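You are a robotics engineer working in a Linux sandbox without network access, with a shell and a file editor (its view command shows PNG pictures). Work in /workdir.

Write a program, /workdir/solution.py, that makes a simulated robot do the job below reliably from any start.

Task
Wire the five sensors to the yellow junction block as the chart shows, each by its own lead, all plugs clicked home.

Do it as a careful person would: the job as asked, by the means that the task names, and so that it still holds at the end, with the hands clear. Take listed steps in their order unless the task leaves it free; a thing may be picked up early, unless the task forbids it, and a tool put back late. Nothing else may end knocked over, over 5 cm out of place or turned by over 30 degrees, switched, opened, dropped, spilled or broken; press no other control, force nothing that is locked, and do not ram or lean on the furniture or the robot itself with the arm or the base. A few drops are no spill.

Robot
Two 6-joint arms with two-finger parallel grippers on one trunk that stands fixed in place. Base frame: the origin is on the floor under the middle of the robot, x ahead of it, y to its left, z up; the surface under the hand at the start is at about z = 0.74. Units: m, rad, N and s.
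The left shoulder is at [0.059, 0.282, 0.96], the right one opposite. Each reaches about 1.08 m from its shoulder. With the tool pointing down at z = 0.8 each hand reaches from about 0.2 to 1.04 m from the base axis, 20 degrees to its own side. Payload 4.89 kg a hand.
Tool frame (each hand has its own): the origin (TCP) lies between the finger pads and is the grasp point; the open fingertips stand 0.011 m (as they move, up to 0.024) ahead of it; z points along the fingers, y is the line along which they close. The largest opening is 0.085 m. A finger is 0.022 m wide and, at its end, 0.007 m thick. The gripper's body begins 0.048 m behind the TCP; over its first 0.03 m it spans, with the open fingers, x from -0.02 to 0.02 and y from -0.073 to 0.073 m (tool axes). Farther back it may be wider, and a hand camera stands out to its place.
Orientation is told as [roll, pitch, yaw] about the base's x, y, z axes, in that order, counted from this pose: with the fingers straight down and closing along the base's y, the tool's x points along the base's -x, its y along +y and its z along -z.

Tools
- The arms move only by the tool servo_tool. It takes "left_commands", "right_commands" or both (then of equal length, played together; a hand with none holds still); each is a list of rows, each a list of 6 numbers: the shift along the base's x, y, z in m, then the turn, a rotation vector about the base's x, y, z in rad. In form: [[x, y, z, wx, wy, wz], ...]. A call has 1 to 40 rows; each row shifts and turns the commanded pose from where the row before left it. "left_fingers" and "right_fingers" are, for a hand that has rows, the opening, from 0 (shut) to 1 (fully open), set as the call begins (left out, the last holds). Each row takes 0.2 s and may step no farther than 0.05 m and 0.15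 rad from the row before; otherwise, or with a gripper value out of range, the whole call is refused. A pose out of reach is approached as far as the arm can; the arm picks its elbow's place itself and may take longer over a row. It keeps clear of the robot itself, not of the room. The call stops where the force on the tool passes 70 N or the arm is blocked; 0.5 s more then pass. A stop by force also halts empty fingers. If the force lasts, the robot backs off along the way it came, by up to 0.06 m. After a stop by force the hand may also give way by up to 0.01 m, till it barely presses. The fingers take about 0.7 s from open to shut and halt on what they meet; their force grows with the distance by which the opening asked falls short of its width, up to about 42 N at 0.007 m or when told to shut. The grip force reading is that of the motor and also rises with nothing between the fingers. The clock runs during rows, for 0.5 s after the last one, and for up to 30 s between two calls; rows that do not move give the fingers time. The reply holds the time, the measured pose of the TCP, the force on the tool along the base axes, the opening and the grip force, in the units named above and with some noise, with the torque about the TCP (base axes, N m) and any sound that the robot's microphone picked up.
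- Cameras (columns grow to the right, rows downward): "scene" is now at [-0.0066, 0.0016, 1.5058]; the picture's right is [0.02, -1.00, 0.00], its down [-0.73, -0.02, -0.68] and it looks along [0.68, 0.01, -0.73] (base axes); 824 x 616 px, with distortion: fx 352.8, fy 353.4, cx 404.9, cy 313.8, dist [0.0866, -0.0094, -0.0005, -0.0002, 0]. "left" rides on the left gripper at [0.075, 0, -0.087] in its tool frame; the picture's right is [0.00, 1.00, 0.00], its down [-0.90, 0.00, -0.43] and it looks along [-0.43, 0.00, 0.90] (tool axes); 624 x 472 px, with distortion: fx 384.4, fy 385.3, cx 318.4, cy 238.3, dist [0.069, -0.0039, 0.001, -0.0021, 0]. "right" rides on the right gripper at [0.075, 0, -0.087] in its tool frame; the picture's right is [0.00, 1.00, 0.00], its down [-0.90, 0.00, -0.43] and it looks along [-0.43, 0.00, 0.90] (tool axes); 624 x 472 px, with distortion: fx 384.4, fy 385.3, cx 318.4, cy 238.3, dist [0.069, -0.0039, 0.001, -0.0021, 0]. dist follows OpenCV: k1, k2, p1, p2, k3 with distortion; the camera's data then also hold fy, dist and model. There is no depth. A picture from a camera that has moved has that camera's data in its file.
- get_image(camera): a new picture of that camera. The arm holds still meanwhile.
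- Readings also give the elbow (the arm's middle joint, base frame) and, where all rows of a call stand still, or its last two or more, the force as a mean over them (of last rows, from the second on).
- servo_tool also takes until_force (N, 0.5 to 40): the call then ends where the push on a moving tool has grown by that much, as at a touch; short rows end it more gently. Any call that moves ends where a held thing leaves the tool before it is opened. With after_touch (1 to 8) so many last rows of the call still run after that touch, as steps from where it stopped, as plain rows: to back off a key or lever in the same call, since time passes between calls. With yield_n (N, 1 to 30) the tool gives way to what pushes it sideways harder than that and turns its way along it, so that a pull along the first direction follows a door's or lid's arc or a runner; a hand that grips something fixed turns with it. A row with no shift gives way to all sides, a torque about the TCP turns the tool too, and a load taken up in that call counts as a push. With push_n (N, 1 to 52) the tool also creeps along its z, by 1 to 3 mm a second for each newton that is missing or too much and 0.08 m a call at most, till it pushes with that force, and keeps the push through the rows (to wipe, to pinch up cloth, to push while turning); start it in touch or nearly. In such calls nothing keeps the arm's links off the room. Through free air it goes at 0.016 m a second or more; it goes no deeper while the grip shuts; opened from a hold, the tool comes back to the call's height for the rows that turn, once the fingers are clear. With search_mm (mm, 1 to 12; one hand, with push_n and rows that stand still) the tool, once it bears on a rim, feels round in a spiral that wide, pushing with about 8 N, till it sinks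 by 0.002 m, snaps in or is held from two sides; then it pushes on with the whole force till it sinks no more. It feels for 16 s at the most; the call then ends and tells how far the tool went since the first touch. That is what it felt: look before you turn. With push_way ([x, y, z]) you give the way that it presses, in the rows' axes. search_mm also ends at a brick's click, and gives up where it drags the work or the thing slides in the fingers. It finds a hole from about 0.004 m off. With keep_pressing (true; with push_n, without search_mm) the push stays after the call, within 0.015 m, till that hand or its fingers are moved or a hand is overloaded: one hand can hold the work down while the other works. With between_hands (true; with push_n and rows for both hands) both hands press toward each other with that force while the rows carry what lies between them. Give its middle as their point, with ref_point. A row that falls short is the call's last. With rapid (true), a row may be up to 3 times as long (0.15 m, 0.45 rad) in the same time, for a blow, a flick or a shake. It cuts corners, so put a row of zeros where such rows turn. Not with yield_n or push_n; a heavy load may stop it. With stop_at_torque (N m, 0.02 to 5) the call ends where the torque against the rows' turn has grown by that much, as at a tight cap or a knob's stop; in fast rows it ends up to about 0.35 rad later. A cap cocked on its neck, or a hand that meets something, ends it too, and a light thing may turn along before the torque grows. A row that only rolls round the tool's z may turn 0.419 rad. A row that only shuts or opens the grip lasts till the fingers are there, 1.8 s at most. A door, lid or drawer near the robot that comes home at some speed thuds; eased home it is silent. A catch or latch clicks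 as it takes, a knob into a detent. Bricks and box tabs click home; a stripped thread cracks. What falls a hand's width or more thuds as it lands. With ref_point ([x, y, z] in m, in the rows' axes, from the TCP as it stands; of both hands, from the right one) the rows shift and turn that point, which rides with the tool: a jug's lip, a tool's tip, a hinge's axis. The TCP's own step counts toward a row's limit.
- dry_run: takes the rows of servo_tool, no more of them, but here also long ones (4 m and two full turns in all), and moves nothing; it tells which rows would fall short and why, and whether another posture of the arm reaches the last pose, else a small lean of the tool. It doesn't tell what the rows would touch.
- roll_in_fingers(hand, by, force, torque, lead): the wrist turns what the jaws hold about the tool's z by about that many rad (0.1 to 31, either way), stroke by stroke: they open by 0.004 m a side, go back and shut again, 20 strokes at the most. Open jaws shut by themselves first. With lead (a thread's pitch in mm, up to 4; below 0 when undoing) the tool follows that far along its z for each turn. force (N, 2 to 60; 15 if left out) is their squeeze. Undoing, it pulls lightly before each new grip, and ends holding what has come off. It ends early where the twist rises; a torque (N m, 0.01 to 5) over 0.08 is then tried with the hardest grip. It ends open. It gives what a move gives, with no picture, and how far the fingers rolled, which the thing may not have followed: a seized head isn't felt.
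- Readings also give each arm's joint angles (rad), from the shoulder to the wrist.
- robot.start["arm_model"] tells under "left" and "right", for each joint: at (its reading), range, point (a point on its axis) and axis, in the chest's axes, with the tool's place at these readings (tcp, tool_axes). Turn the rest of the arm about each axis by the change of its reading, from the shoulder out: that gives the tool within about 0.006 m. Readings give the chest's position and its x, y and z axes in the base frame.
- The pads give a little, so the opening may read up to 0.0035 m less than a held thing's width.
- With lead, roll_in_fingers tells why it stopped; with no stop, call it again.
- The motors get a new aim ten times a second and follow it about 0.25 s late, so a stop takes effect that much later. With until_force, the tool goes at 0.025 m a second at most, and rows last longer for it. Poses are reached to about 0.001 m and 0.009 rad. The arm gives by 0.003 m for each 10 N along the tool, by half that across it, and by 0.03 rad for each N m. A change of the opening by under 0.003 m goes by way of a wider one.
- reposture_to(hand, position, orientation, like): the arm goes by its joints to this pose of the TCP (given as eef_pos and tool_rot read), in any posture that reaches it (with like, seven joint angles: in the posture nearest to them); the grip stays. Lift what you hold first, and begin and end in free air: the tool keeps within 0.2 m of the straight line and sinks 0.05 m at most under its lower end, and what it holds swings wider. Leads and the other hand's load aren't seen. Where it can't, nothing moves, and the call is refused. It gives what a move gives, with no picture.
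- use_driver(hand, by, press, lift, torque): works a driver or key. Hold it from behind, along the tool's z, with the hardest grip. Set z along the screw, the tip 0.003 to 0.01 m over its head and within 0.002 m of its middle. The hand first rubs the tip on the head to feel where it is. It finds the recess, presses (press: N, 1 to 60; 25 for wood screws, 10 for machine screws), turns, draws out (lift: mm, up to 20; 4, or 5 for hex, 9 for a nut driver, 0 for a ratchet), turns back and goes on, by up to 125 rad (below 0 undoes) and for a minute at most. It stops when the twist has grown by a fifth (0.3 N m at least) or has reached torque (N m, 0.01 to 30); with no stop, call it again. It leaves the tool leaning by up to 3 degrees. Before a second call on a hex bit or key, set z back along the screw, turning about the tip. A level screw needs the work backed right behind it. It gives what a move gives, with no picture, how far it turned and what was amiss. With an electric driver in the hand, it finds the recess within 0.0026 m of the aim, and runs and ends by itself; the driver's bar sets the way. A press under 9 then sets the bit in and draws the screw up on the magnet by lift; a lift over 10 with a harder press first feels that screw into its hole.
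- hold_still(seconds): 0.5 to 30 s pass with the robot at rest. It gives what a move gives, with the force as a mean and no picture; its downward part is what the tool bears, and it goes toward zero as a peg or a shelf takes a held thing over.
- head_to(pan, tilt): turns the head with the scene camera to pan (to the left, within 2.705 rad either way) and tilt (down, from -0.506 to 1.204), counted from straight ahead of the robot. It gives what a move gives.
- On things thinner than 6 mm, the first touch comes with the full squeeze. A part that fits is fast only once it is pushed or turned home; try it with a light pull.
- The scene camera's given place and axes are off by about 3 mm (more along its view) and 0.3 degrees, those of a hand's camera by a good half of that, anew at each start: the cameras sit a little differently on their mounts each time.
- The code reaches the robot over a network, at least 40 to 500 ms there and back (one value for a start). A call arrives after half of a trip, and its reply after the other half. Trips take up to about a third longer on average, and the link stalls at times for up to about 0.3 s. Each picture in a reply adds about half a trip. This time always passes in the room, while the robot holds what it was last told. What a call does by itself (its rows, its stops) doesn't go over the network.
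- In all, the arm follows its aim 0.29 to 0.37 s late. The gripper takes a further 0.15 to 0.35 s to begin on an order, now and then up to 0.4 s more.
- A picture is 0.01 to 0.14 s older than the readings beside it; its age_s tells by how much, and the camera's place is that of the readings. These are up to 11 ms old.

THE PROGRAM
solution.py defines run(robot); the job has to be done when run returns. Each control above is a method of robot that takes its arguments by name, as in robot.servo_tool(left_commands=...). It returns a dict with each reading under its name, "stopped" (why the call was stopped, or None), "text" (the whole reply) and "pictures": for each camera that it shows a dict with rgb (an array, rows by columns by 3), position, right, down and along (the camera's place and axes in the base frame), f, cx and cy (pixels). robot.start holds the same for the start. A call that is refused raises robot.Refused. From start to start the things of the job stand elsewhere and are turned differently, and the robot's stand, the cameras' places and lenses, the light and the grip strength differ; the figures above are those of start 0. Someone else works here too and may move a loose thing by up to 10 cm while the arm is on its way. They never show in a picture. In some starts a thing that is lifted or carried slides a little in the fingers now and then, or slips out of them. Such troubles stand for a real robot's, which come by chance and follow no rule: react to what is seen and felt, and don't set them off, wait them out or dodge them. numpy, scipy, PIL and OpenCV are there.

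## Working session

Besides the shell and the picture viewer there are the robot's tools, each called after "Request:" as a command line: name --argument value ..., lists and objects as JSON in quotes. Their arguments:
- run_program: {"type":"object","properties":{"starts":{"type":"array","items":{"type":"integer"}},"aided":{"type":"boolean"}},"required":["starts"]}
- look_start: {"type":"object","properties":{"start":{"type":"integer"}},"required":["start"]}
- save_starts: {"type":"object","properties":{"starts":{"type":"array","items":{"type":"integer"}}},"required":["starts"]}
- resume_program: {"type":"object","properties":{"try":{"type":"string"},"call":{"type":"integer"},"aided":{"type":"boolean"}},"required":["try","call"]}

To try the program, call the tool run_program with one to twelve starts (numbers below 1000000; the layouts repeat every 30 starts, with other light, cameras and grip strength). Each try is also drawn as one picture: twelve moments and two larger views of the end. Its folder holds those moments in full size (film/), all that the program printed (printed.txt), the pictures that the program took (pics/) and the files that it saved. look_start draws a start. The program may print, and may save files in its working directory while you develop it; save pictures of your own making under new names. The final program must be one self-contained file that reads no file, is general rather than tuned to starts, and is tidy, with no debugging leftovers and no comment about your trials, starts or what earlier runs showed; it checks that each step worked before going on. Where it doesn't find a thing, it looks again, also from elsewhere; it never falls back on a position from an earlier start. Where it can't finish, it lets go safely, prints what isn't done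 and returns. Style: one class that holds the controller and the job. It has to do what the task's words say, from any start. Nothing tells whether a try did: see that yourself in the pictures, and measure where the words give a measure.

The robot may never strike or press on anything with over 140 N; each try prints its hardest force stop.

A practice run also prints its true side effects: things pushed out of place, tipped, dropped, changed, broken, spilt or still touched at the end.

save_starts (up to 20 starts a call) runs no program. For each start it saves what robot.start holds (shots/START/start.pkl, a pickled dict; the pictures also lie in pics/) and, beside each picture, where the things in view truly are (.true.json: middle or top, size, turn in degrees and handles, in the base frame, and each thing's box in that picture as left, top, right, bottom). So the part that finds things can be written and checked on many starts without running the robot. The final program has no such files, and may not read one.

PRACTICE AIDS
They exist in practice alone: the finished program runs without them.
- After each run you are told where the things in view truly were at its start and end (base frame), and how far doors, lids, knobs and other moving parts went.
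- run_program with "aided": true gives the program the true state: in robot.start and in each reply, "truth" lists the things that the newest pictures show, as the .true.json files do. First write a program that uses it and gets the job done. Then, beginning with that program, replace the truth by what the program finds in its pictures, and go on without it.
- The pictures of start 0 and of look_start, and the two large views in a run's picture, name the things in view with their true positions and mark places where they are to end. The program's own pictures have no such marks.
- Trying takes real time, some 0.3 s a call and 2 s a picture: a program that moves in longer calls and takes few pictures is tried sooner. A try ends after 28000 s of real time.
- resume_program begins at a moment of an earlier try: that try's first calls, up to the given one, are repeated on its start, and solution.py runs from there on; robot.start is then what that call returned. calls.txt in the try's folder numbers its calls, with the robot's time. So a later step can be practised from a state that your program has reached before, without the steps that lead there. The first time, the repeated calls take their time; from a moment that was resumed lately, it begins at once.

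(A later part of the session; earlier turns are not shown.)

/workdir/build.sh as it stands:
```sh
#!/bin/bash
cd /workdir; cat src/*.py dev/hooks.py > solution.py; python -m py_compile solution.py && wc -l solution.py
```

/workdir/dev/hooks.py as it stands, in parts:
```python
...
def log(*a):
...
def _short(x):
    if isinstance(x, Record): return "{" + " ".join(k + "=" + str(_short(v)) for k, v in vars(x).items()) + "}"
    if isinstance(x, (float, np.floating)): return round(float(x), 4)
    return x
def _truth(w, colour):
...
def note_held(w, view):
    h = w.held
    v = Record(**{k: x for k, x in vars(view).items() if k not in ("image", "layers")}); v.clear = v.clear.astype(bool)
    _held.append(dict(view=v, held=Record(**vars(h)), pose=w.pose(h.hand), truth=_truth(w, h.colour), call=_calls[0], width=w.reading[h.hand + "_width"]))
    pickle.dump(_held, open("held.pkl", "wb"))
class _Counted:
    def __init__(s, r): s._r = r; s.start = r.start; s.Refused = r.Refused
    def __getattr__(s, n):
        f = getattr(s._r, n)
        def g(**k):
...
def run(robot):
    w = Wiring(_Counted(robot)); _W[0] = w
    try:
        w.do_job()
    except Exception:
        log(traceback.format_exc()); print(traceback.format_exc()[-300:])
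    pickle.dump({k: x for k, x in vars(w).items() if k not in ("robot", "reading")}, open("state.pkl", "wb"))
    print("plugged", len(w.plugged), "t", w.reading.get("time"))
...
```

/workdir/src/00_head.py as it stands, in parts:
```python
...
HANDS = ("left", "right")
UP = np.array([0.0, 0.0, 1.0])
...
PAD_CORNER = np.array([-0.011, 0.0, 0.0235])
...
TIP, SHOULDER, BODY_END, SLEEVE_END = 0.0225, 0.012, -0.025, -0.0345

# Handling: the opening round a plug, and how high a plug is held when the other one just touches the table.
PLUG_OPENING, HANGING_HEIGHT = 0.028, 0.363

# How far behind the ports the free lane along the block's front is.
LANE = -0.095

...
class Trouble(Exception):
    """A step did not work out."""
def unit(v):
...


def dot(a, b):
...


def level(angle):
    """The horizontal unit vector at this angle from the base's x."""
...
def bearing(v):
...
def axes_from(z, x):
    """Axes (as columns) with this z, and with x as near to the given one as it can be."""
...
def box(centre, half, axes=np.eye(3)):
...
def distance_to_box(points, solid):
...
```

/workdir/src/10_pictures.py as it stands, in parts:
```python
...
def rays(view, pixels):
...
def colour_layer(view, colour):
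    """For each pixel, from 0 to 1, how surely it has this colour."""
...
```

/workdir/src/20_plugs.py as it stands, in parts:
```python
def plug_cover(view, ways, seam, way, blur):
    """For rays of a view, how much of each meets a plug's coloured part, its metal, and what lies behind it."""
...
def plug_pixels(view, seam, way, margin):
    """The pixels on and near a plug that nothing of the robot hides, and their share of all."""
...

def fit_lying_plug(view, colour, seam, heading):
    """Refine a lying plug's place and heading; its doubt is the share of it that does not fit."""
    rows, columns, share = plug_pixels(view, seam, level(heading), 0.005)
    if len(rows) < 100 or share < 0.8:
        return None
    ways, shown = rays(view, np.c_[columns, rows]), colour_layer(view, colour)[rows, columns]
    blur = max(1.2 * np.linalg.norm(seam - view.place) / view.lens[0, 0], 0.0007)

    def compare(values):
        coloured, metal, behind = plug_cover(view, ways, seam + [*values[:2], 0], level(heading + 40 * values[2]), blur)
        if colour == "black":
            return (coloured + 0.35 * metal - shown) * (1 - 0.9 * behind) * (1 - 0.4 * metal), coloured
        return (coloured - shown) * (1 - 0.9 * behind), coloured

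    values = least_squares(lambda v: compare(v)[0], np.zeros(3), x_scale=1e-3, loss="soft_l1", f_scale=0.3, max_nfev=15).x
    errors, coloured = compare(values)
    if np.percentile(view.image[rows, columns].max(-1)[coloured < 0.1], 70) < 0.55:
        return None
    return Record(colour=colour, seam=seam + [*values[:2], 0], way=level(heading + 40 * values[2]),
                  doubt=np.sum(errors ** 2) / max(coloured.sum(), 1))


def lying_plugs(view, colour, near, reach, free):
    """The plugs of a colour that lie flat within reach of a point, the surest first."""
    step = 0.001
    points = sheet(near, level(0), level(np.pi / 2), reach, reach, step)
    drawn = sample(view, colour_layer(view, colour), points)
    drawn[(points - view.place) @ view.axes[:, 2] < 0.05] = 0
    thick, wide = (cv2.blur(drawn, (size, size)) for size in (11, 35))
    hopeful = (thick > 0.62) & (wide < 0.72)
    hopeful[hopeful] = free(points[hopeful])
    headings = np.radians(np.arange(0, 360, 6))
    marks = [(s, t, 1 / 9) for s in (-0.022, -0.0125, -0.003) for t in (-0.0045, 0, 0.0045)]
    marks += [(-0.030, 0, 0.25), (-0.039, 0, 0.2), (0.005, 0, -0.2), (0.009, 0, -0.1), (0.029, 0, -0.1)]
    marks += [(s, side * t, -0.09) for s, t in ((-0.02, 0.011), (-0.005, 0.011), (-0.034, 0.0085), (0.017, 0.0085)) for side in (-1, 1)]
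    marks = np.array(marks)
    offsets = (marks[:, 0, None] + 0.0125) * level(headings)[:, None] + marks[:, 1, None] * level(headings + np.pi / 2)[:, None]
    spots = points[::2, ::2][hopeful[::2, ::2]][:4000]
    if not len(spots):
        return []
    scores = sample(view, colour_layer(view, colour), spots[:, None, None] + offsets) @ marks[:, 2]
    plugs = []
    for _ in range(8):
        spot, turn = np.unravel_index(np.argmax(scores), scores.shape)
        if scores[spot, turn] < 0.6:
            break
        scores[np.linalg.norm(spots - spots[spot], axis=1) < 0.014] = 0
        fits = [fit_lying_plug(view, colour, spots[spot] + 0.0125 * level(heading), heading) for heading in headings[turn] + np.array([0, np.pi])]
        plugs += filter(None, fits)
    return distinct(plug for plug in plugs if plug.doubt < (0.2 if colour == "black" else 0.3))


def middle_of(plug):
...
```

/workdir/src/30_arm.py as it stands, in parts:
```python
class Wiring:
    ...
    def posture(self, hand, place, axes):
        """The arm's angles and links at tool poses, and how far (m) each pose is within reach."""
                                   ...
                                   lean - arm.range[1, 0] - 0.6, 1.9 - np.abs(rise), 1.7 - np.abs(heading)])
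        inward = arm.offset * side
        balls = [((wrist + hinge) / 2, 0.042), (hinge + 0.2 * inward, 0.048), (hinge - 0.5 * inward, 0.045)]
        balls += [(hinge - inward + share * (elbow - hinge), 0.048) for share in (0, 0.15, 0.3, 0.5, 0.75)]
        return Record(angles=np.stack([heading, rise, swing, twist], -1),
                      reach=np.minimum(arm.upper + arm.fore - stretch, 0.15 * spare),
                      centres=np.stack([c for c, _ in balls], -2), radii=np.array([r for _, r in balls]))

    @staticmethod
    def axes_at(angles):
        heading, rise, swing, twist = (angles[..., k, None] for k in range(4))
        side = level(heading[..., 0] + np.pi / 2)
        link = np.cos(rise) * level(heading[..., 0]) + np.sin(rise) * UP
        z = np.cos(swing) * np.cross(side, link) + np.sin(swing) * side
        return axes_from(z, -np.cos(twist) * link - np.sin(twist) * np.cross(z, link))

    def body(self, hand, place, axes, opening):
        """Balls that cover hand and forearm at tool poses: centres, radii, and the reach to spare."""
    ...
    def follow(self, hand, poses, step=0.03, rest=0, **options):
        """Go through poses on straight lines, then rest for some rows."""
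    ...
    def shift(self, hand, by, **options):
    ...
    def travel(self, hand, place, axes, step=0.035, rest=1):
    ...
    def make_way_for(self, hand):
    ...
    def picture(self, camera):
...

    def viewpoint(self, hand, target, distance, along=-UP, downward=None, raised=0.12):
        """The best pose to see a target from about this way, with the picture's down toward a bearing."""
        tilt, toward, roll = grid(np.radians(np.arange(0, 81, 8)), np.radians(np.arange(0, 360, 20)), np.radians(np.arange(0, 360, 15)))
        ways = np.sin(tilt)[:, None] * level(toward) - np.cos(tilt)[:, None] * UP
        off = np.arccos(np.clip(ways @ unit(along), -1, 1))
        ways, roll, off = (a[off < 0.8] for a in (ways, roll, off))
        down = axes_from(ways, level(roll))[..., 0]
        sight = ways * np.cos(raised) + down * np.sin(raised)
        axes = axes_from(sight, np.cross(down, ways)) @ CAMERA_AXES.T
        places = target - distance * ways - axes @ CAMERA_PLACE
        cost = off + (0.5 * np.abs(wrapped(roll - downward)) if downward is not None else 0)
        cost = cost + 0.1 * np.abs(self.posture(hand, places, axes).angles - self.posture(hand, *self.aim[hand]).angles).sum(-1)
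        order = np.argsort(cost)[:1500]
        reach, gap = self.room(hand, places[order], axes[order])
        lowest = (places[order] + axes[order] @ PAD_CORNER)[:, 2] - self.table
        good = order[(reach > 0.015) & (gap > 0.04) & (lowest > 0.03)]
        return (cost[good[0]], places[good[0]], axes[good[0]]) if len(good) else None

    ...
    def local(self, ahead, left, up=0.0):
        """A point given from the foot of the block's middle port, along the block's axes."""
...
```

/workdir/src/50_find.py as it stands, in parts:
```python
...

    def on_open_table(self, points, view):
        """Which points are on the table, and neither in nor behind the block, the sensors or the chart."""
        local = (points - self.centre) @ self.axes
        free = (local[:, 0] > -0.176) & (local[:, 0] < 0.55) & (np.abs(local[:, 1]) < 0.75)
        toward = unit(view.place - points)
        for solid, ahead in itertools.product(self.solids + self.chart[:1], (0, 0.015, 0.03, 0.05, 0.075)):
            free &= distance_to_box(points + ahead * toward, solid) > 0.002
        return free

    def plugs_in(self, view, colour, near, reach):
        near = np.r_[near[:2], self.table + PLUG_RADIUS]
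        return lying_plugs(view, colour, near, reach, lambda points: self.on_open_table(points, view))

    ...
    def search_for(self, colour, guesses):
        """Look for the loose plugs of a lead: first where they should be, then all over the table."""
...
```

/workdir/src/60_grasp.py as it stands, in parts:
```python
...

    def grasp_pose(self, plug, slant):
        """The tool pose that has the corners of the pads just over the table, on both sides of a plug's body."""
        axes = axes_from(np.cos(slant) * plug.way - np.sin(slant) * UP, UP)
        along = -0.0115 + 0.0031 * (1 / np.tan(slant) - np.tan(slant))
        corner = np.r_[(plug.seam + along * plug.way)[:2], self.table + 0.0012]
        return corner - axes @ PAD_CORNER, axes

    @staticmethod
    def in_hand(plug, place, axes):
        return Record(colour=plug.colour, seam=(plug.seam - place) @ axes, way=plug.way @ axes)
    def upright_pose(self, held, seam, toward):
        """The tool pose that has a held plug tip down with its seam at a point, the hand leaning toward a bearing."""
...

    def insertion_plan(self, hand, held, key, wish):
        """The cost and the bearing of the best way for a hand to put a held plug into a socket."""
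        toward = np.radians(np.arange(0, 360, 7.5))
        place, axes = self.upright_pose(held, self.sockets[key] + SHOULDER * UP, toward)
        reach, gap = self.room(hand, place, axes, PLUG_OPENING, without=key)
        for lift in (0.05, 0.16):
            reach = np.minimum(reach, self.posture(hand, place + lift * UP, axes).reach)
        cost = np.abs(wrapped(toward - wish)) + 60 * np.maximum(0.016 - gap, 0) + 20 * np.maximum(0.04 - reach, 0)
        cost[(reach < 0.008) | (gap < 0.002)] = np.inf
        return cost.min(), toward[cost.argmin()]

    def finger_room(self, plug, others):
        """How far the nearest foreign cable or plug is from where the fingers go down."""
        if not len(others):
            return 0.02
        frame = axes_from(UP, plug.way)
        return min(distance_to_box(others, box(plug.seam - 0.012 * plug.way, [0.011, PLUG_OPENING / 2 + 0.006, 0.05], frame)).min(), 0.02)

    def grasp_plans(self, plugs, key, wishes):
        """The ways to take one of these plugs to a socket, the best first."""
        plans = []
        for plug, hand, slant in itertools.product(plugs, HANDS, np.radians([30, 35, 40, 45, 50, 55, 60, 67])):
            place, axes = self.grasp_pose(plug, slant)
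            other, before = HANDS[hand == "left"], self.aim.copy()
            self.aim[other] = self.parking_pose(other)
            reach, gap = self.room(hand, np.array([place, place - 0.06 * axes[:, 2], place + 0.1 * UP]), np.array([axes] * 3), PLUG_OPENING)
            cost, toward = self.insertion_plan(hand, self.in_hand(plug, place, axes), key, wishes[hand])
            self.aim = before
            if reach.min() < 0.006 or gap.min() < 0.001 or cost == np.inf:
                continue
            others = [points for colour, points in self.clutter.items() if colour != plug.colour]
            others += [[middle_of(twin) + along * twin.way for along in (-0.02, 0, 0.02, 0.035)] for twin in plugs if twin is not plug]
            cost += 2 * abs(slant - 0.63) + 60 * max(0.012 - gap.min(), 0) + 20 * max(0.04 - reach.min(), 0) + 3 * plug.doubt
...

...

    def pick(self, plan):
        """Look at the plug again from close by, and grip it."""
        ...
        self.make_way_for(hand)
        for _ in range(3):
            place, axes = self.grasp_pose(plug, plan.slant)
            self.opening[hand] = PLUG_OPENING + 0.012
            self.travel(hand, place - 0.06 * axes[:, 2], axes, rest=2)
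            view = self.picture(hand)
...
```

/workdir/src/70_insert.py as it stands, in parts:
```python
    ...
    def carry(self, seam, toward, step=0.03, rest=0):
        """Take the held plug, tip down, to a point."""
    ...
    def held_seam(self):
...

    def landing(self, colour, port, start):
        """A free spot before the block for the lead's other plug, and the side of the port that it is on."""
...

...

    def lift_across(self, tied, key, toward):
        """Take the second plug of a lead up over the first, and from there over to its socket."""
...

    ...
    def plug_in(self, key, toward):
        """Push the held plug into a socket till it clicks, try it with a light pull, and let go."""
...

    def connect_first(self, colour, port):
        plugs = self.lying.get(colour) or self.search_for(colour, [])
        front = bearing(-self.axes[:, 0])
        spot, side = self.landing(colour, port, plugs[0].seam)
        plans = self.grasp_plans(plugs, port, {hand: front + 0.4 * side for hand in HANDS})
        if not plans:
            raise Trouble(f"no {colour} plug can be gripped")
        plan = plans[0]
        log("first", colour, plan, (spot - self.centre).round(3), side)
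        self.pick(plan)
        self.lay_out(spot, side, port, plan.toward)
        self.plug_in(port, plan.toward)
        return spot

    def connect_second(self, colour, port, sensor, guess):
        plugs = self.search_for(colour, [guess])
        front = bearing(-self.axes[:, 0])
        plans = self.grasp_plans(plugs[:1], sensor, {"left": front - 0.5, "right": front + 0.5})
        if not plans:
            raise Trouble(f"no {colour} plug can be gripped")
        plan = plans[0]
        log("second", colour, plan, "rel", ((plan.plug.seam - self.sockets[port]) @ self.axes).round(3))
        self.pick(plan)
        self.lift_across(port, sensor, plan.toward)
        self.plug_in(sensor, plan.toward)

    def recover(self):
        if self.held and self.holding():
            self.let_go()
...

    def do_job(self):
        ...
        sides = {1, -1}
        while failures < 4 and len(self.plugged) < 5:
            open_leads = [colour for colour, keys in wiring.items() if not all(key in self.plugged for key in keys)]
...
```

View /workdir/v/a.png

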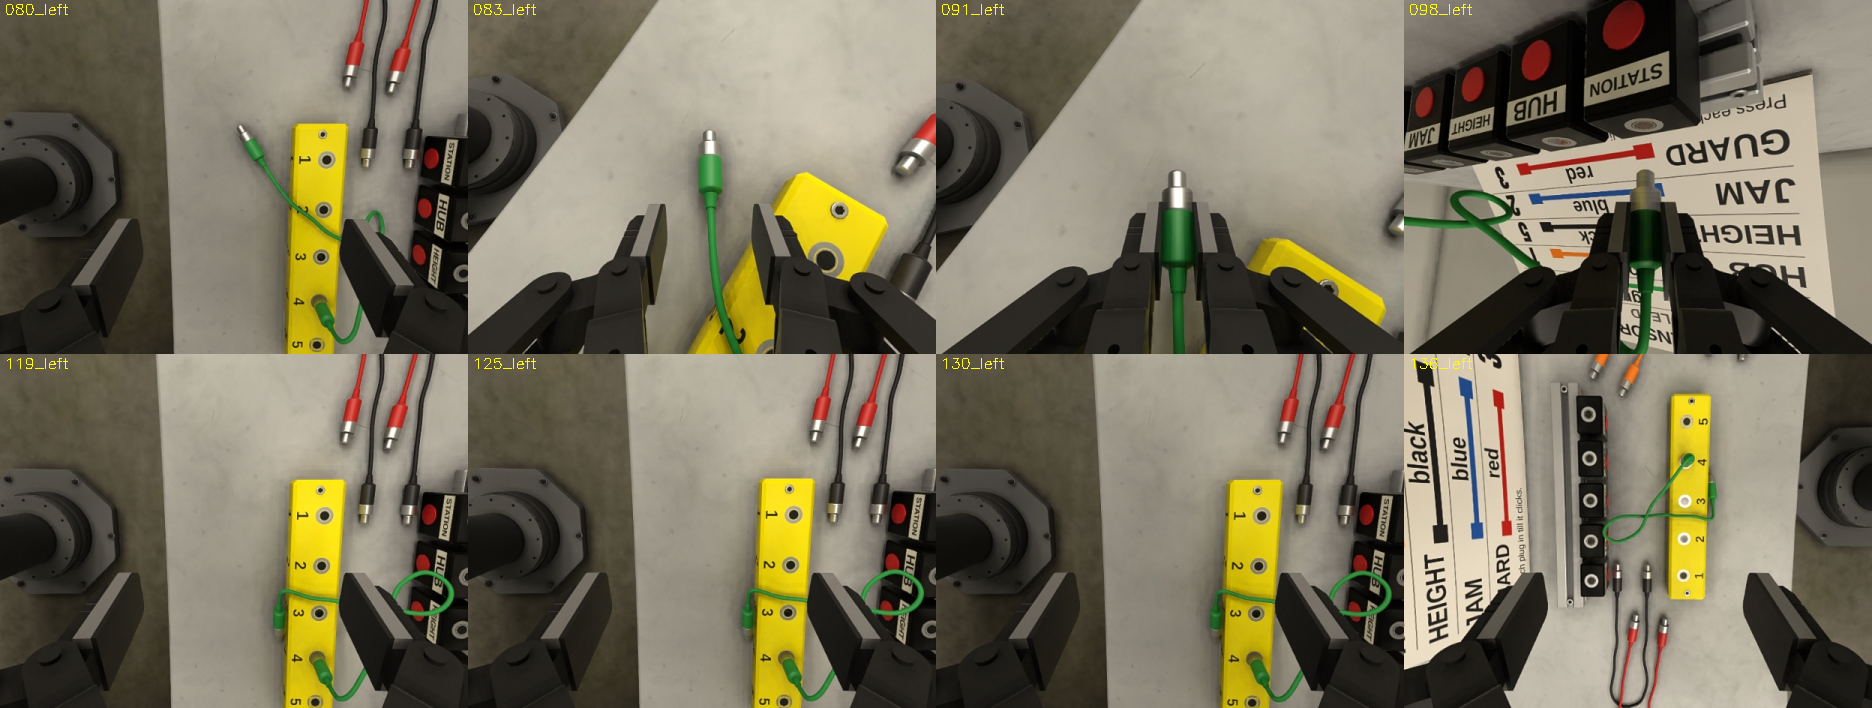

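```bash
cd /workdir; python - <<'EOF'
s=open('src/20_plugs.py').read()
a=s.index("def fit_lying_plug");b=s.index("def lying_plugs")
s=s[:a]+'''def plug_misfit(view, colour, seam, way):
    """A function that compares a view with a plug near this pose; None if the view does not show that place."""
    rows, columns, share = plug_pixels(view, seam, way, 0.005)
    if len(rows) < 100 or share < 0.8:
        return None
    ways, shown = rays(view, np.c_[columns, rows]), colour_layer(view, colour)[rows, columns]
    blur = max(1.2 * np.linalg.norm(seam - view.place) / view.lens[0, 0], 0.0006)
    coloured = plug_cover(view, ways, seam, way, blur)[0]
    if np.percentile(view.image[rows, columns].max(-1)[coloured < 0.5], 70) < 0.5:
        return None

    def misfit(seam, way):
        cover, metal, behind = plug_cover(view, ways, seam, way, blur)
        if colour == "black":
            cover, behind = cover + 0.35 * metal, behind + 0.4 * metal
        return (cover - shown) * (1 - 0.9 * np.minimum(behind, 1)) / np.sqrt(max(coloured.sum(), 1))

    return misfit


def fit_plug(views, plug):
    """Refine a lying plug's pose: on its level from one view, freely from several. Its doubt is the share that does not fit."""
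    misfits = [plug_misfit(view, plug.colour, plug.seam, plug.way) for view in views]
    if None in misfits:
        return None
    side = unit(np.cross(UP, plug.way))
    steps = np.array([unit(plug.way * [1, 1, 0]), side, UP])

    def pose(values):
        values = np.r_[values, 0, 0]
        return plug.seam + values[[0, 1, 3]] @ steps, unit(plug.way + 40 * (values[2] * side + values[4] * np.cross(plug.way, side)))

    values = least_squares(lambda v: np.concatenate([misfit(*pose(v)) for misfit in misfits]), np.zeros(3 if len(views) == 1 else 5),
                           x_scale=1e-3, loss="soft_l1", f_scale=0.012, max_nfev=15).x
    seam, way = pose(values)
    return Record(colour=plug.colour, seam=seam, way=way, doubt=max(np.sum(misfit(seam, way) ** 2) for misfit in misfits))


'''+s[b:]
s=s.replace('''        fits = [fit_lying_plug(view, colour, spots[spot] + 0.0125 * level(heading), heading) for heading in headings[turn] + np.array([0, np.pi])]
        plugs += filter(None, fits)
''','''        ways = level(headings[turn] + np.array([0, np.pi]))
        plugs += filter(None, (fit_plug([view], Record(colour=colour, seam=spots[spot] + 0.0125 * way, way=way)) for way in ways))
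''')
open('src/20_plugs.py','w').write(s)

s=open('src/60_grasp.py').read()
a=s.index("    def grasp_pose");b=s.index("    @staticmethod\n    def in_hand")
s=s[:a]+'''    def grasp_pose(self, plug, slant):
        """The tool pose that has the pads on both sides of a plug's body, their corners level with its underside."""
        above = axes_from(plug.way, UP)[:, 0]
        axes = axes_from(np.cos(slant) * plug.way - np.sin(slant) * above, above)
        corner = plug.seam + (0.0031 * (1 / np.tan(slant) - np.tan(slant)) - 0.0115) * plug.way - 0.0063 * above
        corner[2] = max(corner[2], self.table + 0.0012)
        return corner - axes @ PAD_CORNER, axes

'''+s[b:]
s=s.replace('''    def insertion_plan(self, hand, held, key, wish):
        """The cost and the bearing of the best way for a hand to put a held plug into a socket."""''','''    def insertion_plan(self, hand, held, key, wish, via):
        """The cost and the bearing of the best way for a hand to take a held plug by some points into a socket."""''')
s=s.replace('''        for lift in (0.05, 0.16):
            reach = np.minimum(reach, self.posture(hand, place + lift * UP, axes).reach)
''','''        for point in [self.sockets[key] + 0.1 * UP, *via]:
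            reach = np.minimum(reach, self.posture(hand, *self.upright_pose(held, point, toward)).reach)
''')
s=s.replace("def grasp_plans(self, plugs, key, wishes):","def grasp_plans(self, plugs, key, wishes, via):").replace("key, wishes[hand])","key, wishes[hand], via)")
s=s.replace("np.radians([30, 35, 40, 45, 50, 55, 60, 67])","np.radians([25, 30, 35, 40, 45, 50, 55, 60, 67])")
s=s.replace("frame = axes_from(UP, plug.way)","frame = axes_from(UP, plug.way)")
a=s.index("    def pick(self, plan)");b=s.index("        place, axes = self.grasp_pose(plug, plan.slant)\n        self.opening[hand] = PLUG_OPENING\n")
s=s[:a]+'''    def find_again(self, view, plug):
        """The same plug in a newer view, if it is still there."""
        seen = self.plugs_in(view, plug.colour, plug.seam, 0.06)
        seen = [other for other in seen if np.linalg.norm(middle_of(other) - middle_of(plug)) < 0.022 and dot(other.way, plug.way) > 0.75]
        if not seen:
            raise Trouble(f"the {plug.colour} plug is not where it was")
        return seen[0]

    def side_view(self, plug, hand):
        """A picture of a lying plug from its side, which shows how it is inclined."""
        side = unit(np.cross(UP, plug.way))
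        options = []
        for way, lean in itertools.product((side, -side), (1.0, 0.6)):
            along = unit(lean * way - UP)
            found = self.viewpoint(hand, plug.seam, 0.24, along=along, raised=0.05, within=0.25)
            eye = plug.seam - 0.24 * along
            if found and self.on_open_table(np.array([plug.seam, plug.seam + SLEEVE_END * plug.way]), eye).all():
                options.append((found[0] - lean, *found[1:]))
        if not options:
            return None
        self.opening[hand] = PLUG_OPENING + 0.02
        self.travel(hand, *min(options, key=lambda option: option[0])[1:], step=0.045, rest=2)
        return self.picture(hand)

    def pick(self, plan):
        """Look at the plug from its side and from close by, and grip it."""
        hand, plug = plan.hand, plan.plug
        self.make_way_for(hand)
        views = [self.side_view(plug, hand) or plug.view]
        place, axes = self.grasp_pose(plug, plan.slant)
        self.opening[hand] = PLUG_OPENING + 0.012
        self.travel(hand, place - 0.06 * axes[:, 2], axes, rest=2)
        views.append(self.picture(hand))
        plug = near = self.find_again(views[1], plug)
        for _ in range(2):
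            plug = plug and fit_plug(views, plug)
        note_lying(self, views, near, plug)
        if plug is None or plug.doubt > 0.25:
            raise Trouble(f"the {near.colour} plug is not seen clearly")
'''+s[b:]
open('src/60_grasp.py','w').write(s)

s=open('src/30_arm.py').read()
s=s.replace("downward=None, raised=0.12):","downward=None, raised=0.12, within=0.8):").replace("a[off < 0.8]","a[off < within]")
open('src/30_arm.py','w').write(s)

s=open('src/50_find.py').read()
s=s.replace("def on_open_table(self, points, view):","def on_open_table(self, points, eye):").replace("unit(view.place - points)","unit(eye - points)").replace("self.on_open_table(points, view)","self.on_open_table(points, view.place)")
s=s.replace('''        return lying_plugs(view, colour, near, reach, lambda points: self.on_open_table(points, view.place))
''','''        plugs = lying_plugs(view, colour, near, reach, lambda points: self.on_open_table(points, view.place))
        for plug in plugs:
            plug.view = view
        return plugs
''')
open('src/50_find.py','w').write(s)

s=open('src/70_insert.py').read()
a=s.index("    def landing(");b=s.index("    def lift_across")
s=s[:a]+'''    def landing(self, colour, port, side):
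        """The merit and the place of the best spot before the block, on one side of a port, for a lead's other plug."""
        port_left = dot(self.sockets[port] - self.centre, self.axes[:, 1])
        others = np.concatenate([np.full((1, 3), 9.0)] + [points for other, points in self.clutter.items() if other != colour])
        options = []
        for away in (0.24, 0.21, 0.18, 0.15):
            spot = self.local(LANE, port_left + side * away)
            strip = box(spot - side * 0.01 * self.axes[:, 1], [0.001, 0.04, 0.1], self.axes)
            options.append((min(distance_to_box(others, strip).min(), 0.05) + 0.15 * away, spot))
        return max(options, key=lambda option: option[0])

    def trail(self, plug, spot, key):
        """Points for the held plug that trail the other one to a spot, and pay the cable out from there to a socket."""
        (ahead, left, _), goal, socket = ((point - self.centre) @ self.axes for point in (plug.seam - 0.05 * plug.way, spot, self.sockets[key]))
        side = np.sign(goal[1] - socket[1])
        outside = side * max(side * left, 0.2 if ahead > -0.05 else 0, side * goal[1] - 0.04)
        course = [(max(ahead, LANE), outside, TRAILING_HEIGHT), (LANE, outside, TRAILING_HEIGHT),
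                  (LANE, goal[1] - side * 0.13, TRAILING_HEIGHT), (LANE, goal[1] - side * 0.22, 0.19), (-0.03, socket[1], 0.13)]
        return [self.local(*point) for point in course] + [self.sockets[key] + 0.08 * UP]

    def lay_out(self, course, toward):
        hand = self.held.hand
        self.shift(hand, 0.07 * UP, step=0.015)
        self.carry(course[0], toward, step=0.012)
        trace(self, "lifted")
        for point in course[1:]:
            self.follow(hand, [self.upright_pose(self.held, point, toward)], step=0.012)
            trace(self, "lay")

'''+s[b:]
a=s.index("    def connect_first(");b=s.index("    def recover(")
s=s[:a]+'''    def connect_first(self, colour, port):
        plugs = self.lying.get(colour) or self.search_for(colour, [])
        side = np.sign(dot(plugs[0].seam - self.centre, self.axes[:, 1]))
        _, spot = self.landing(colour, port, side)
        wish = bearing(-side * self.axes[:, 1])
        plans = self.grasp_plans(plugs, port, {hand: wish for hand in HANDS}, self.trail(plugs[0], spot, port))
        if not plans:
            raise Trouble(f"no {colour} plug can be gripped")
        plan = plans[0]
        log("first", colour, plan, (spot - self.centre).round(3), side)
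        self.pick(plan)
        self.lay_out(self.trail(plan.plug, spot, port), plan.toward)
        self.plug_in(port, plan.toward)
        return spot

    def connect_second(self, colour, port, sensor, guess):
        plugs = self.search_for(colour, [guess])
        front = bearing(-self.axes[:, 0])
        plans = self.grasp_plans(plugs[:1], sensor, {"left": front - 0.5, "right": front + 0.5}, [self.sockets[port] + 0.2 * UP])
        if not plans:
            raise Trouble(f"no {colour} plug can be gripped")
        plan = plans[0]
        log("second", colour, plan, "rel", ((plan.plug.seam - self.sockets[port]) @ self.axes).round(3))
        self.pick(plan)
        self.lift_across(port, sensor, plan.toward)
        self.plug_in(sensor, plan.toward)

'''+s[b:]
s=s.replace("while failures < 4 and len(self.plugged) < 5","while failures < 3")
open('src/70_insert.py','w').write(s)
s=open('src/00_head.py').read()
s=s.replace("PLUG_OPENING, HANGING_HEIGHT = 0.028, 0.363","PLUG_OPENING, TRAILING_HEIGHT = 0.028, 0.28").replace("when the other one just touches the table","to trail the other one on its tip")
s=s.replace("LANE = -0.095","LANE = -0.09")
open('src/00_head.py','w').write(s)
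s=open('dev/hooks.py').read()
s=s.replace('''for k, v in vars(x).items()) + "}"''','''for k, v in vars(x).items() if k != "view") + "}"''')
s=s[:s.index("def spy")]+'''def _slim(view):
    v = Record(**{k: x for k, x in vars(view).items() if k not in ("image", "layers")}); v.clear = v.clear.astype(bool); return v
def trace(w, tag):
    A = w.held_seam(); T = sorted(_truth(w, w.held.colour), key=lambda t: -np.linalg.norm(t["centre"] - A))[:1]
    log("   tr", tag, "A", (A - w.centre).round(3), [((np.array(t["centre"]) - w.centre).round(3).tolist(), t["tilt"]) for t in T])
_lying = []
def note_lying(w, views, near, plug):
    T = sorted(_truth(w, near.colour), key=lambda t: np.linalg.norm(t["centre"] - near.seam))[:1]
    near = Record(**{k: x for k, x in vars(near).items() if k != "view"})
    _lying.append(dict(views=[_slim(v) for v in views], near=near, plug=plug, truth=T, table=w.table))
    pickle.dump(_lying, open("lying.pkl", "wb"))
    if plug and T:
        log("  fit", plug.colour, "err", ((plug.seam - 0.006 * plug.way - T[0]["centre"]) * 1000).round(1), "tilt", np.degrees(np.arccos(abs(plug.way[2]))).round(1), T[0]["tilt"], "doubt", plug.doubt)
    else: log("  fit", plug)
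'''
s=s.replace('''    pickle.dump(_held, open("held.pkl", "wb"))
''','''    pickle.dump(_held, open("held.pkl", "wb"))
    P, R = w.pose(h.hand); c = P + R @ (h.seam - 0.006 * h.way)
    for t in sorted(_truth(w, h.colour), key=lambda t: np.linalg.norm(t["centre"] - c))[:1]:
        log("  held err(tool)", ((t["centre"] - c) @ R * 1000).round(1), "tilt", np.degrees(np.arccos(abs((R @ h.way)[2]))).round(1), t["tilt"], "width", w.reading[h.hand + "_width"])
''').replace('''if k not in ("robot", "reading")''','''if k not in ("robot", "reading", "lying")''')
open('dev/hooks.py','w').write(s)
EOF
./build.sh
```

```text
1268 solution.py
```

Request:
run_program --starts '[5,13,18]' --aided true

```text
start 5: the program ran to its end; ended at 329 s after 135 calls; force stops 0; side effects: none; picture: runs/017_start5/film.png
truly, at the start (base frame, m): green lead middle [0.672, 0.23, 0.743]; green plug middle [0.676, 0.102, 0.747], turned -168.0 degrees; green plug middle [0.723, 0.112, 0.747], turned 13.0 degrees; orange lead middle [0.916, -0.437, 0.743]; orange plug middle [0.87, -0.317, 0.747], turned 11.0 degrees; orange plug middle [0.917, -0.308, 0.747], turned 11.0 degrees; black lead middle [0.906, 0.249, 0.743]; black plug middle [0.864, 0.128, 0.747], turned 171.0 degrees; black plug middle [0.912, 0.121, 0.747], turned -8.0 degrees; blue lead middle [0.679, -0.466, 0.743]; blue plug middle [0.732, -0.349, 0.747], turned -35.0 degrees; blue plug middle [0.772, -0.377, 0.747], turned 145.0 degrees; red lead middle [0.793, 0.234, 0.743]; red plug middle [0.766, 0.108, 0.747], turned 179.0 degrees; red plug middle [0.814, 0.107, 0.747], turned -1.0 degrees
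truly, at the end (base frame, m): green lead middle [0.777, -0.086, 0.798]; green plug middle [0.711, -0.141, 0.758], turned -171.0 degrees; green plug middle [0.766, -0.156, 0.789], turned -149.0 degrees; orange lead middle [0.916, -0.437, 0.743]; orange plug middle [0.87, -0.317, 0.747], turned 11.0 degrees; orange plug middle [0.917, -0.308, 0.747], turned 11.0 degrees; black lead middle [0.906, 0.249, 0.743]; black plug middle [0.864, 0.128, 0.747], turned 171.0 degrees; black plug middle [0.912, 0.121, 0.747], turned -8.0 degrees; blue lead middle [0.679, -0.466, 0.743]; blue plug middle [0.732, -0.349, 0.747], turned -35.0 degrees; blue plug middle [0.772, -0.377, 0.747], turned 145.0 degrees; red lead middle [0.793, 0.234, 0.743]; red plug middle [0.766, 0.108, 0.747], turned 179.0 degrees; red plug middle [0.814, 0.107, 0.747], turned -1.0 degrees
plugged 1 t 328.7

start 13: the program ran to its end; ended at 196 s after 75 calls; force stops 0; side effects: none; picture: runs/017_start13/film.png
truly, at the start (base frame, m): green lead middle [0.742, 0.417, 0.743]; green plug middle [0.654, 0.324, 0.747], turned 147.0 degrees; green plug middle [0.695, 0.298, 0.747], turned -32.0 degrees; orange lead middle [0.81, -0.251, 0.743]; orange plug middle [0.848, -0.128, 0.747], turned -28.0 degrees; orange plug middle [0.891, -0.151, 0.747], turned -28.0 degrees; black lead middle [0.848, 0.303, 0.743]; black plug middle [0.82, 0.178, 0.747], turned 179.0 degrees; black plug middle [0.868, 0.177, 0.747], turned -1.0 degrees; blue lead middle [0.685, -0.307, 0.743]; blue plug middle [0.681, -0.178, 0.747], turned -9.0 degrees; blue plug middle [0.729, -0.186, 0.747], turned 171.0 degrees; red lead middle [0.839, 0.387, 0.745]; red plug middle [0.794, 0.266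, 0.747], turned 171.0 degrees; red plug middle [0.842, 0.259, 0.747], turned 169.0 degrees
truly, at the end (base frame, m): green lead middle [0.81, 0.054, 0.812]; green plug middle [0.766, -0.006, 0.789], turned -116.0 degrees; green plug middle [0.7, 0.137, 0.755], turned -165.0 degrees; orange lead middle [0.81, -0.251, 0.743]; orange plug middle [0.848, -0.128, 0.747], turned -28.0 degrees; orange plug middle [0.891, -0.151, 0.747], turned -28.0 degrees; black lead middle [0.848, 0.303, 0.743]; black plug middle [0.82, 0.178, 0.747], turned 179.0 degrees; black plug middle [0.868, 0.177, 0.747], turned -1.0 degrees; blue lead middle [0.685, -0.307, 0.743]; blue plug middle [0.681, -0.178, 0.747], turned -9.0 degrees; blue plug middle [0.729, -0.186, 0.747], turned 171.0 degrees; red lead middle [0.839, 0.387, 0.745]; red plug middle [0.794, 0.266, 0.747], turned 171.0 degrees; red plug middle [0.842, 0.259, 0.747], turned 169.0 degrees
plugged 1 t 195.8

start 18: the program ran to its end; ended at 547 s after 221 calls; force stops 0; side effects: none; picture: runs/017_start18/film.png
truly, at the start (base frame, m): green lead middle [0.476, 0.303, 0.744]; green plug middle [0.426, 0.184, 0.747], turned 168.0 degrees; green plug middle [0.473, 0.175, 0.747], turned 170.0 degrees; orange lead middle [0.702, -0.403, 0.743]; orange plug middle [0.681, -0.276, 0.747], turned -1.0 degrees; orange plug middle [0.729, -0.277, 0.747], turned -1.0 degrees; black lead middle [0.677, 0.318, 0.743]; black plug middle [0.649, 0.193, 0.747], turned 178.0 degrees; black plug middle [0.697, 0.191, 0.747], turned -2.0 degrees; blue lead middle [0.389, -0.292, 0.74]; blue plug middle [0.428, -0.169, 0.747], turned -29.0 degrees; blue plug middle [0.47, -0.193, 0.747], turned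 -29.0 degrees; red lead middle [0.514, 0.283, 0.745]; red plug middle [0.55, 0.16, 0.747], turned 25.0 degrees; red plug middle [0.592, 0.181, 0.747], turned 27.0 degrees; wiring chart middle [0.886, 0.052, 0.873], turned -89.0 degrees
truly, at the end (base frame, m): green lead middle [0.563, 0.015, 0.853]; green plug middle [0.566, -0.105, 0.789], turned -94.0 degrees; green plug middle [0.503, 0.129, 0.752], turned -66.0 degrees; orange lead middle [0.643, 0.011, 0.807]; orange plug middle [0.566, 0.062, 0.789], turned -98.0 degrees; orange plug middle [0.7, 0.007, 0.819], turned -28.0 degrees; black lead middle [0.677, 0.318, 0.743]; black plug middle [0.649, 0.193, 0.747], turned 178.0 degrees; black plug middle [0.697, 0.191, 0.747], turned -2.0 degrees; blue lead middle [0.661, -0.066, 0.836]; blue plug middle [0.566, 0.006, 0.789], turned -75.0 degrees; blue plug middle [0.7, -0.106, 0.819], turned -101.0 degrees; red lead middle [0.464, 0.185, 0.743]; red plug middle [0.563, 0.11, 0.747], turned 80.0 degrees; red plug middle [0.601, 0.178, 0.748], turned -109.0 degrees
plugged 5 t 546.5
```

```bash
cd /workdir; ls; wc -l src/*.py dev/*.py; ls runs | tail -20
```

```text
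__pycache__
build.sh
dev
pics
runs
shots
solution.py
src
start0
v
  113 src/00_head.py
   82 src/10_pictures.py
   46 src/15_rings.py
   80 src/17_chart.py
  128 src/20_plugs.py
  264 src/30_arm.py
  126 src/40_survey.py
   63 src/50_find.py
  140 src/60_grasp.py
  167 src/70_insert.py
   43 dev/base.py
   22 dev/cam.py
   30 dev/col.py
   25 dev/exp1.py
   59 dev/hooks.py
   15 dev/load.py
   16 dev/mont.py
   17 dev/o.py
   17 dev/stats.py
   13 dev/t1.py
    6 dev/t2.py
   15 dev/t3.py
   16 dev/t4.py
   25 dev/t_survey.py
 1528 total
007_start0
008_start0
009_start13
009_start18
009_start24
009_start5
010_start0
010_start5
011_start0
012_start0
012_start13
012_start5
013_start5
014_start13
014_start5
015_start5
016_start5
017_start13
017_start18
017_start5
```

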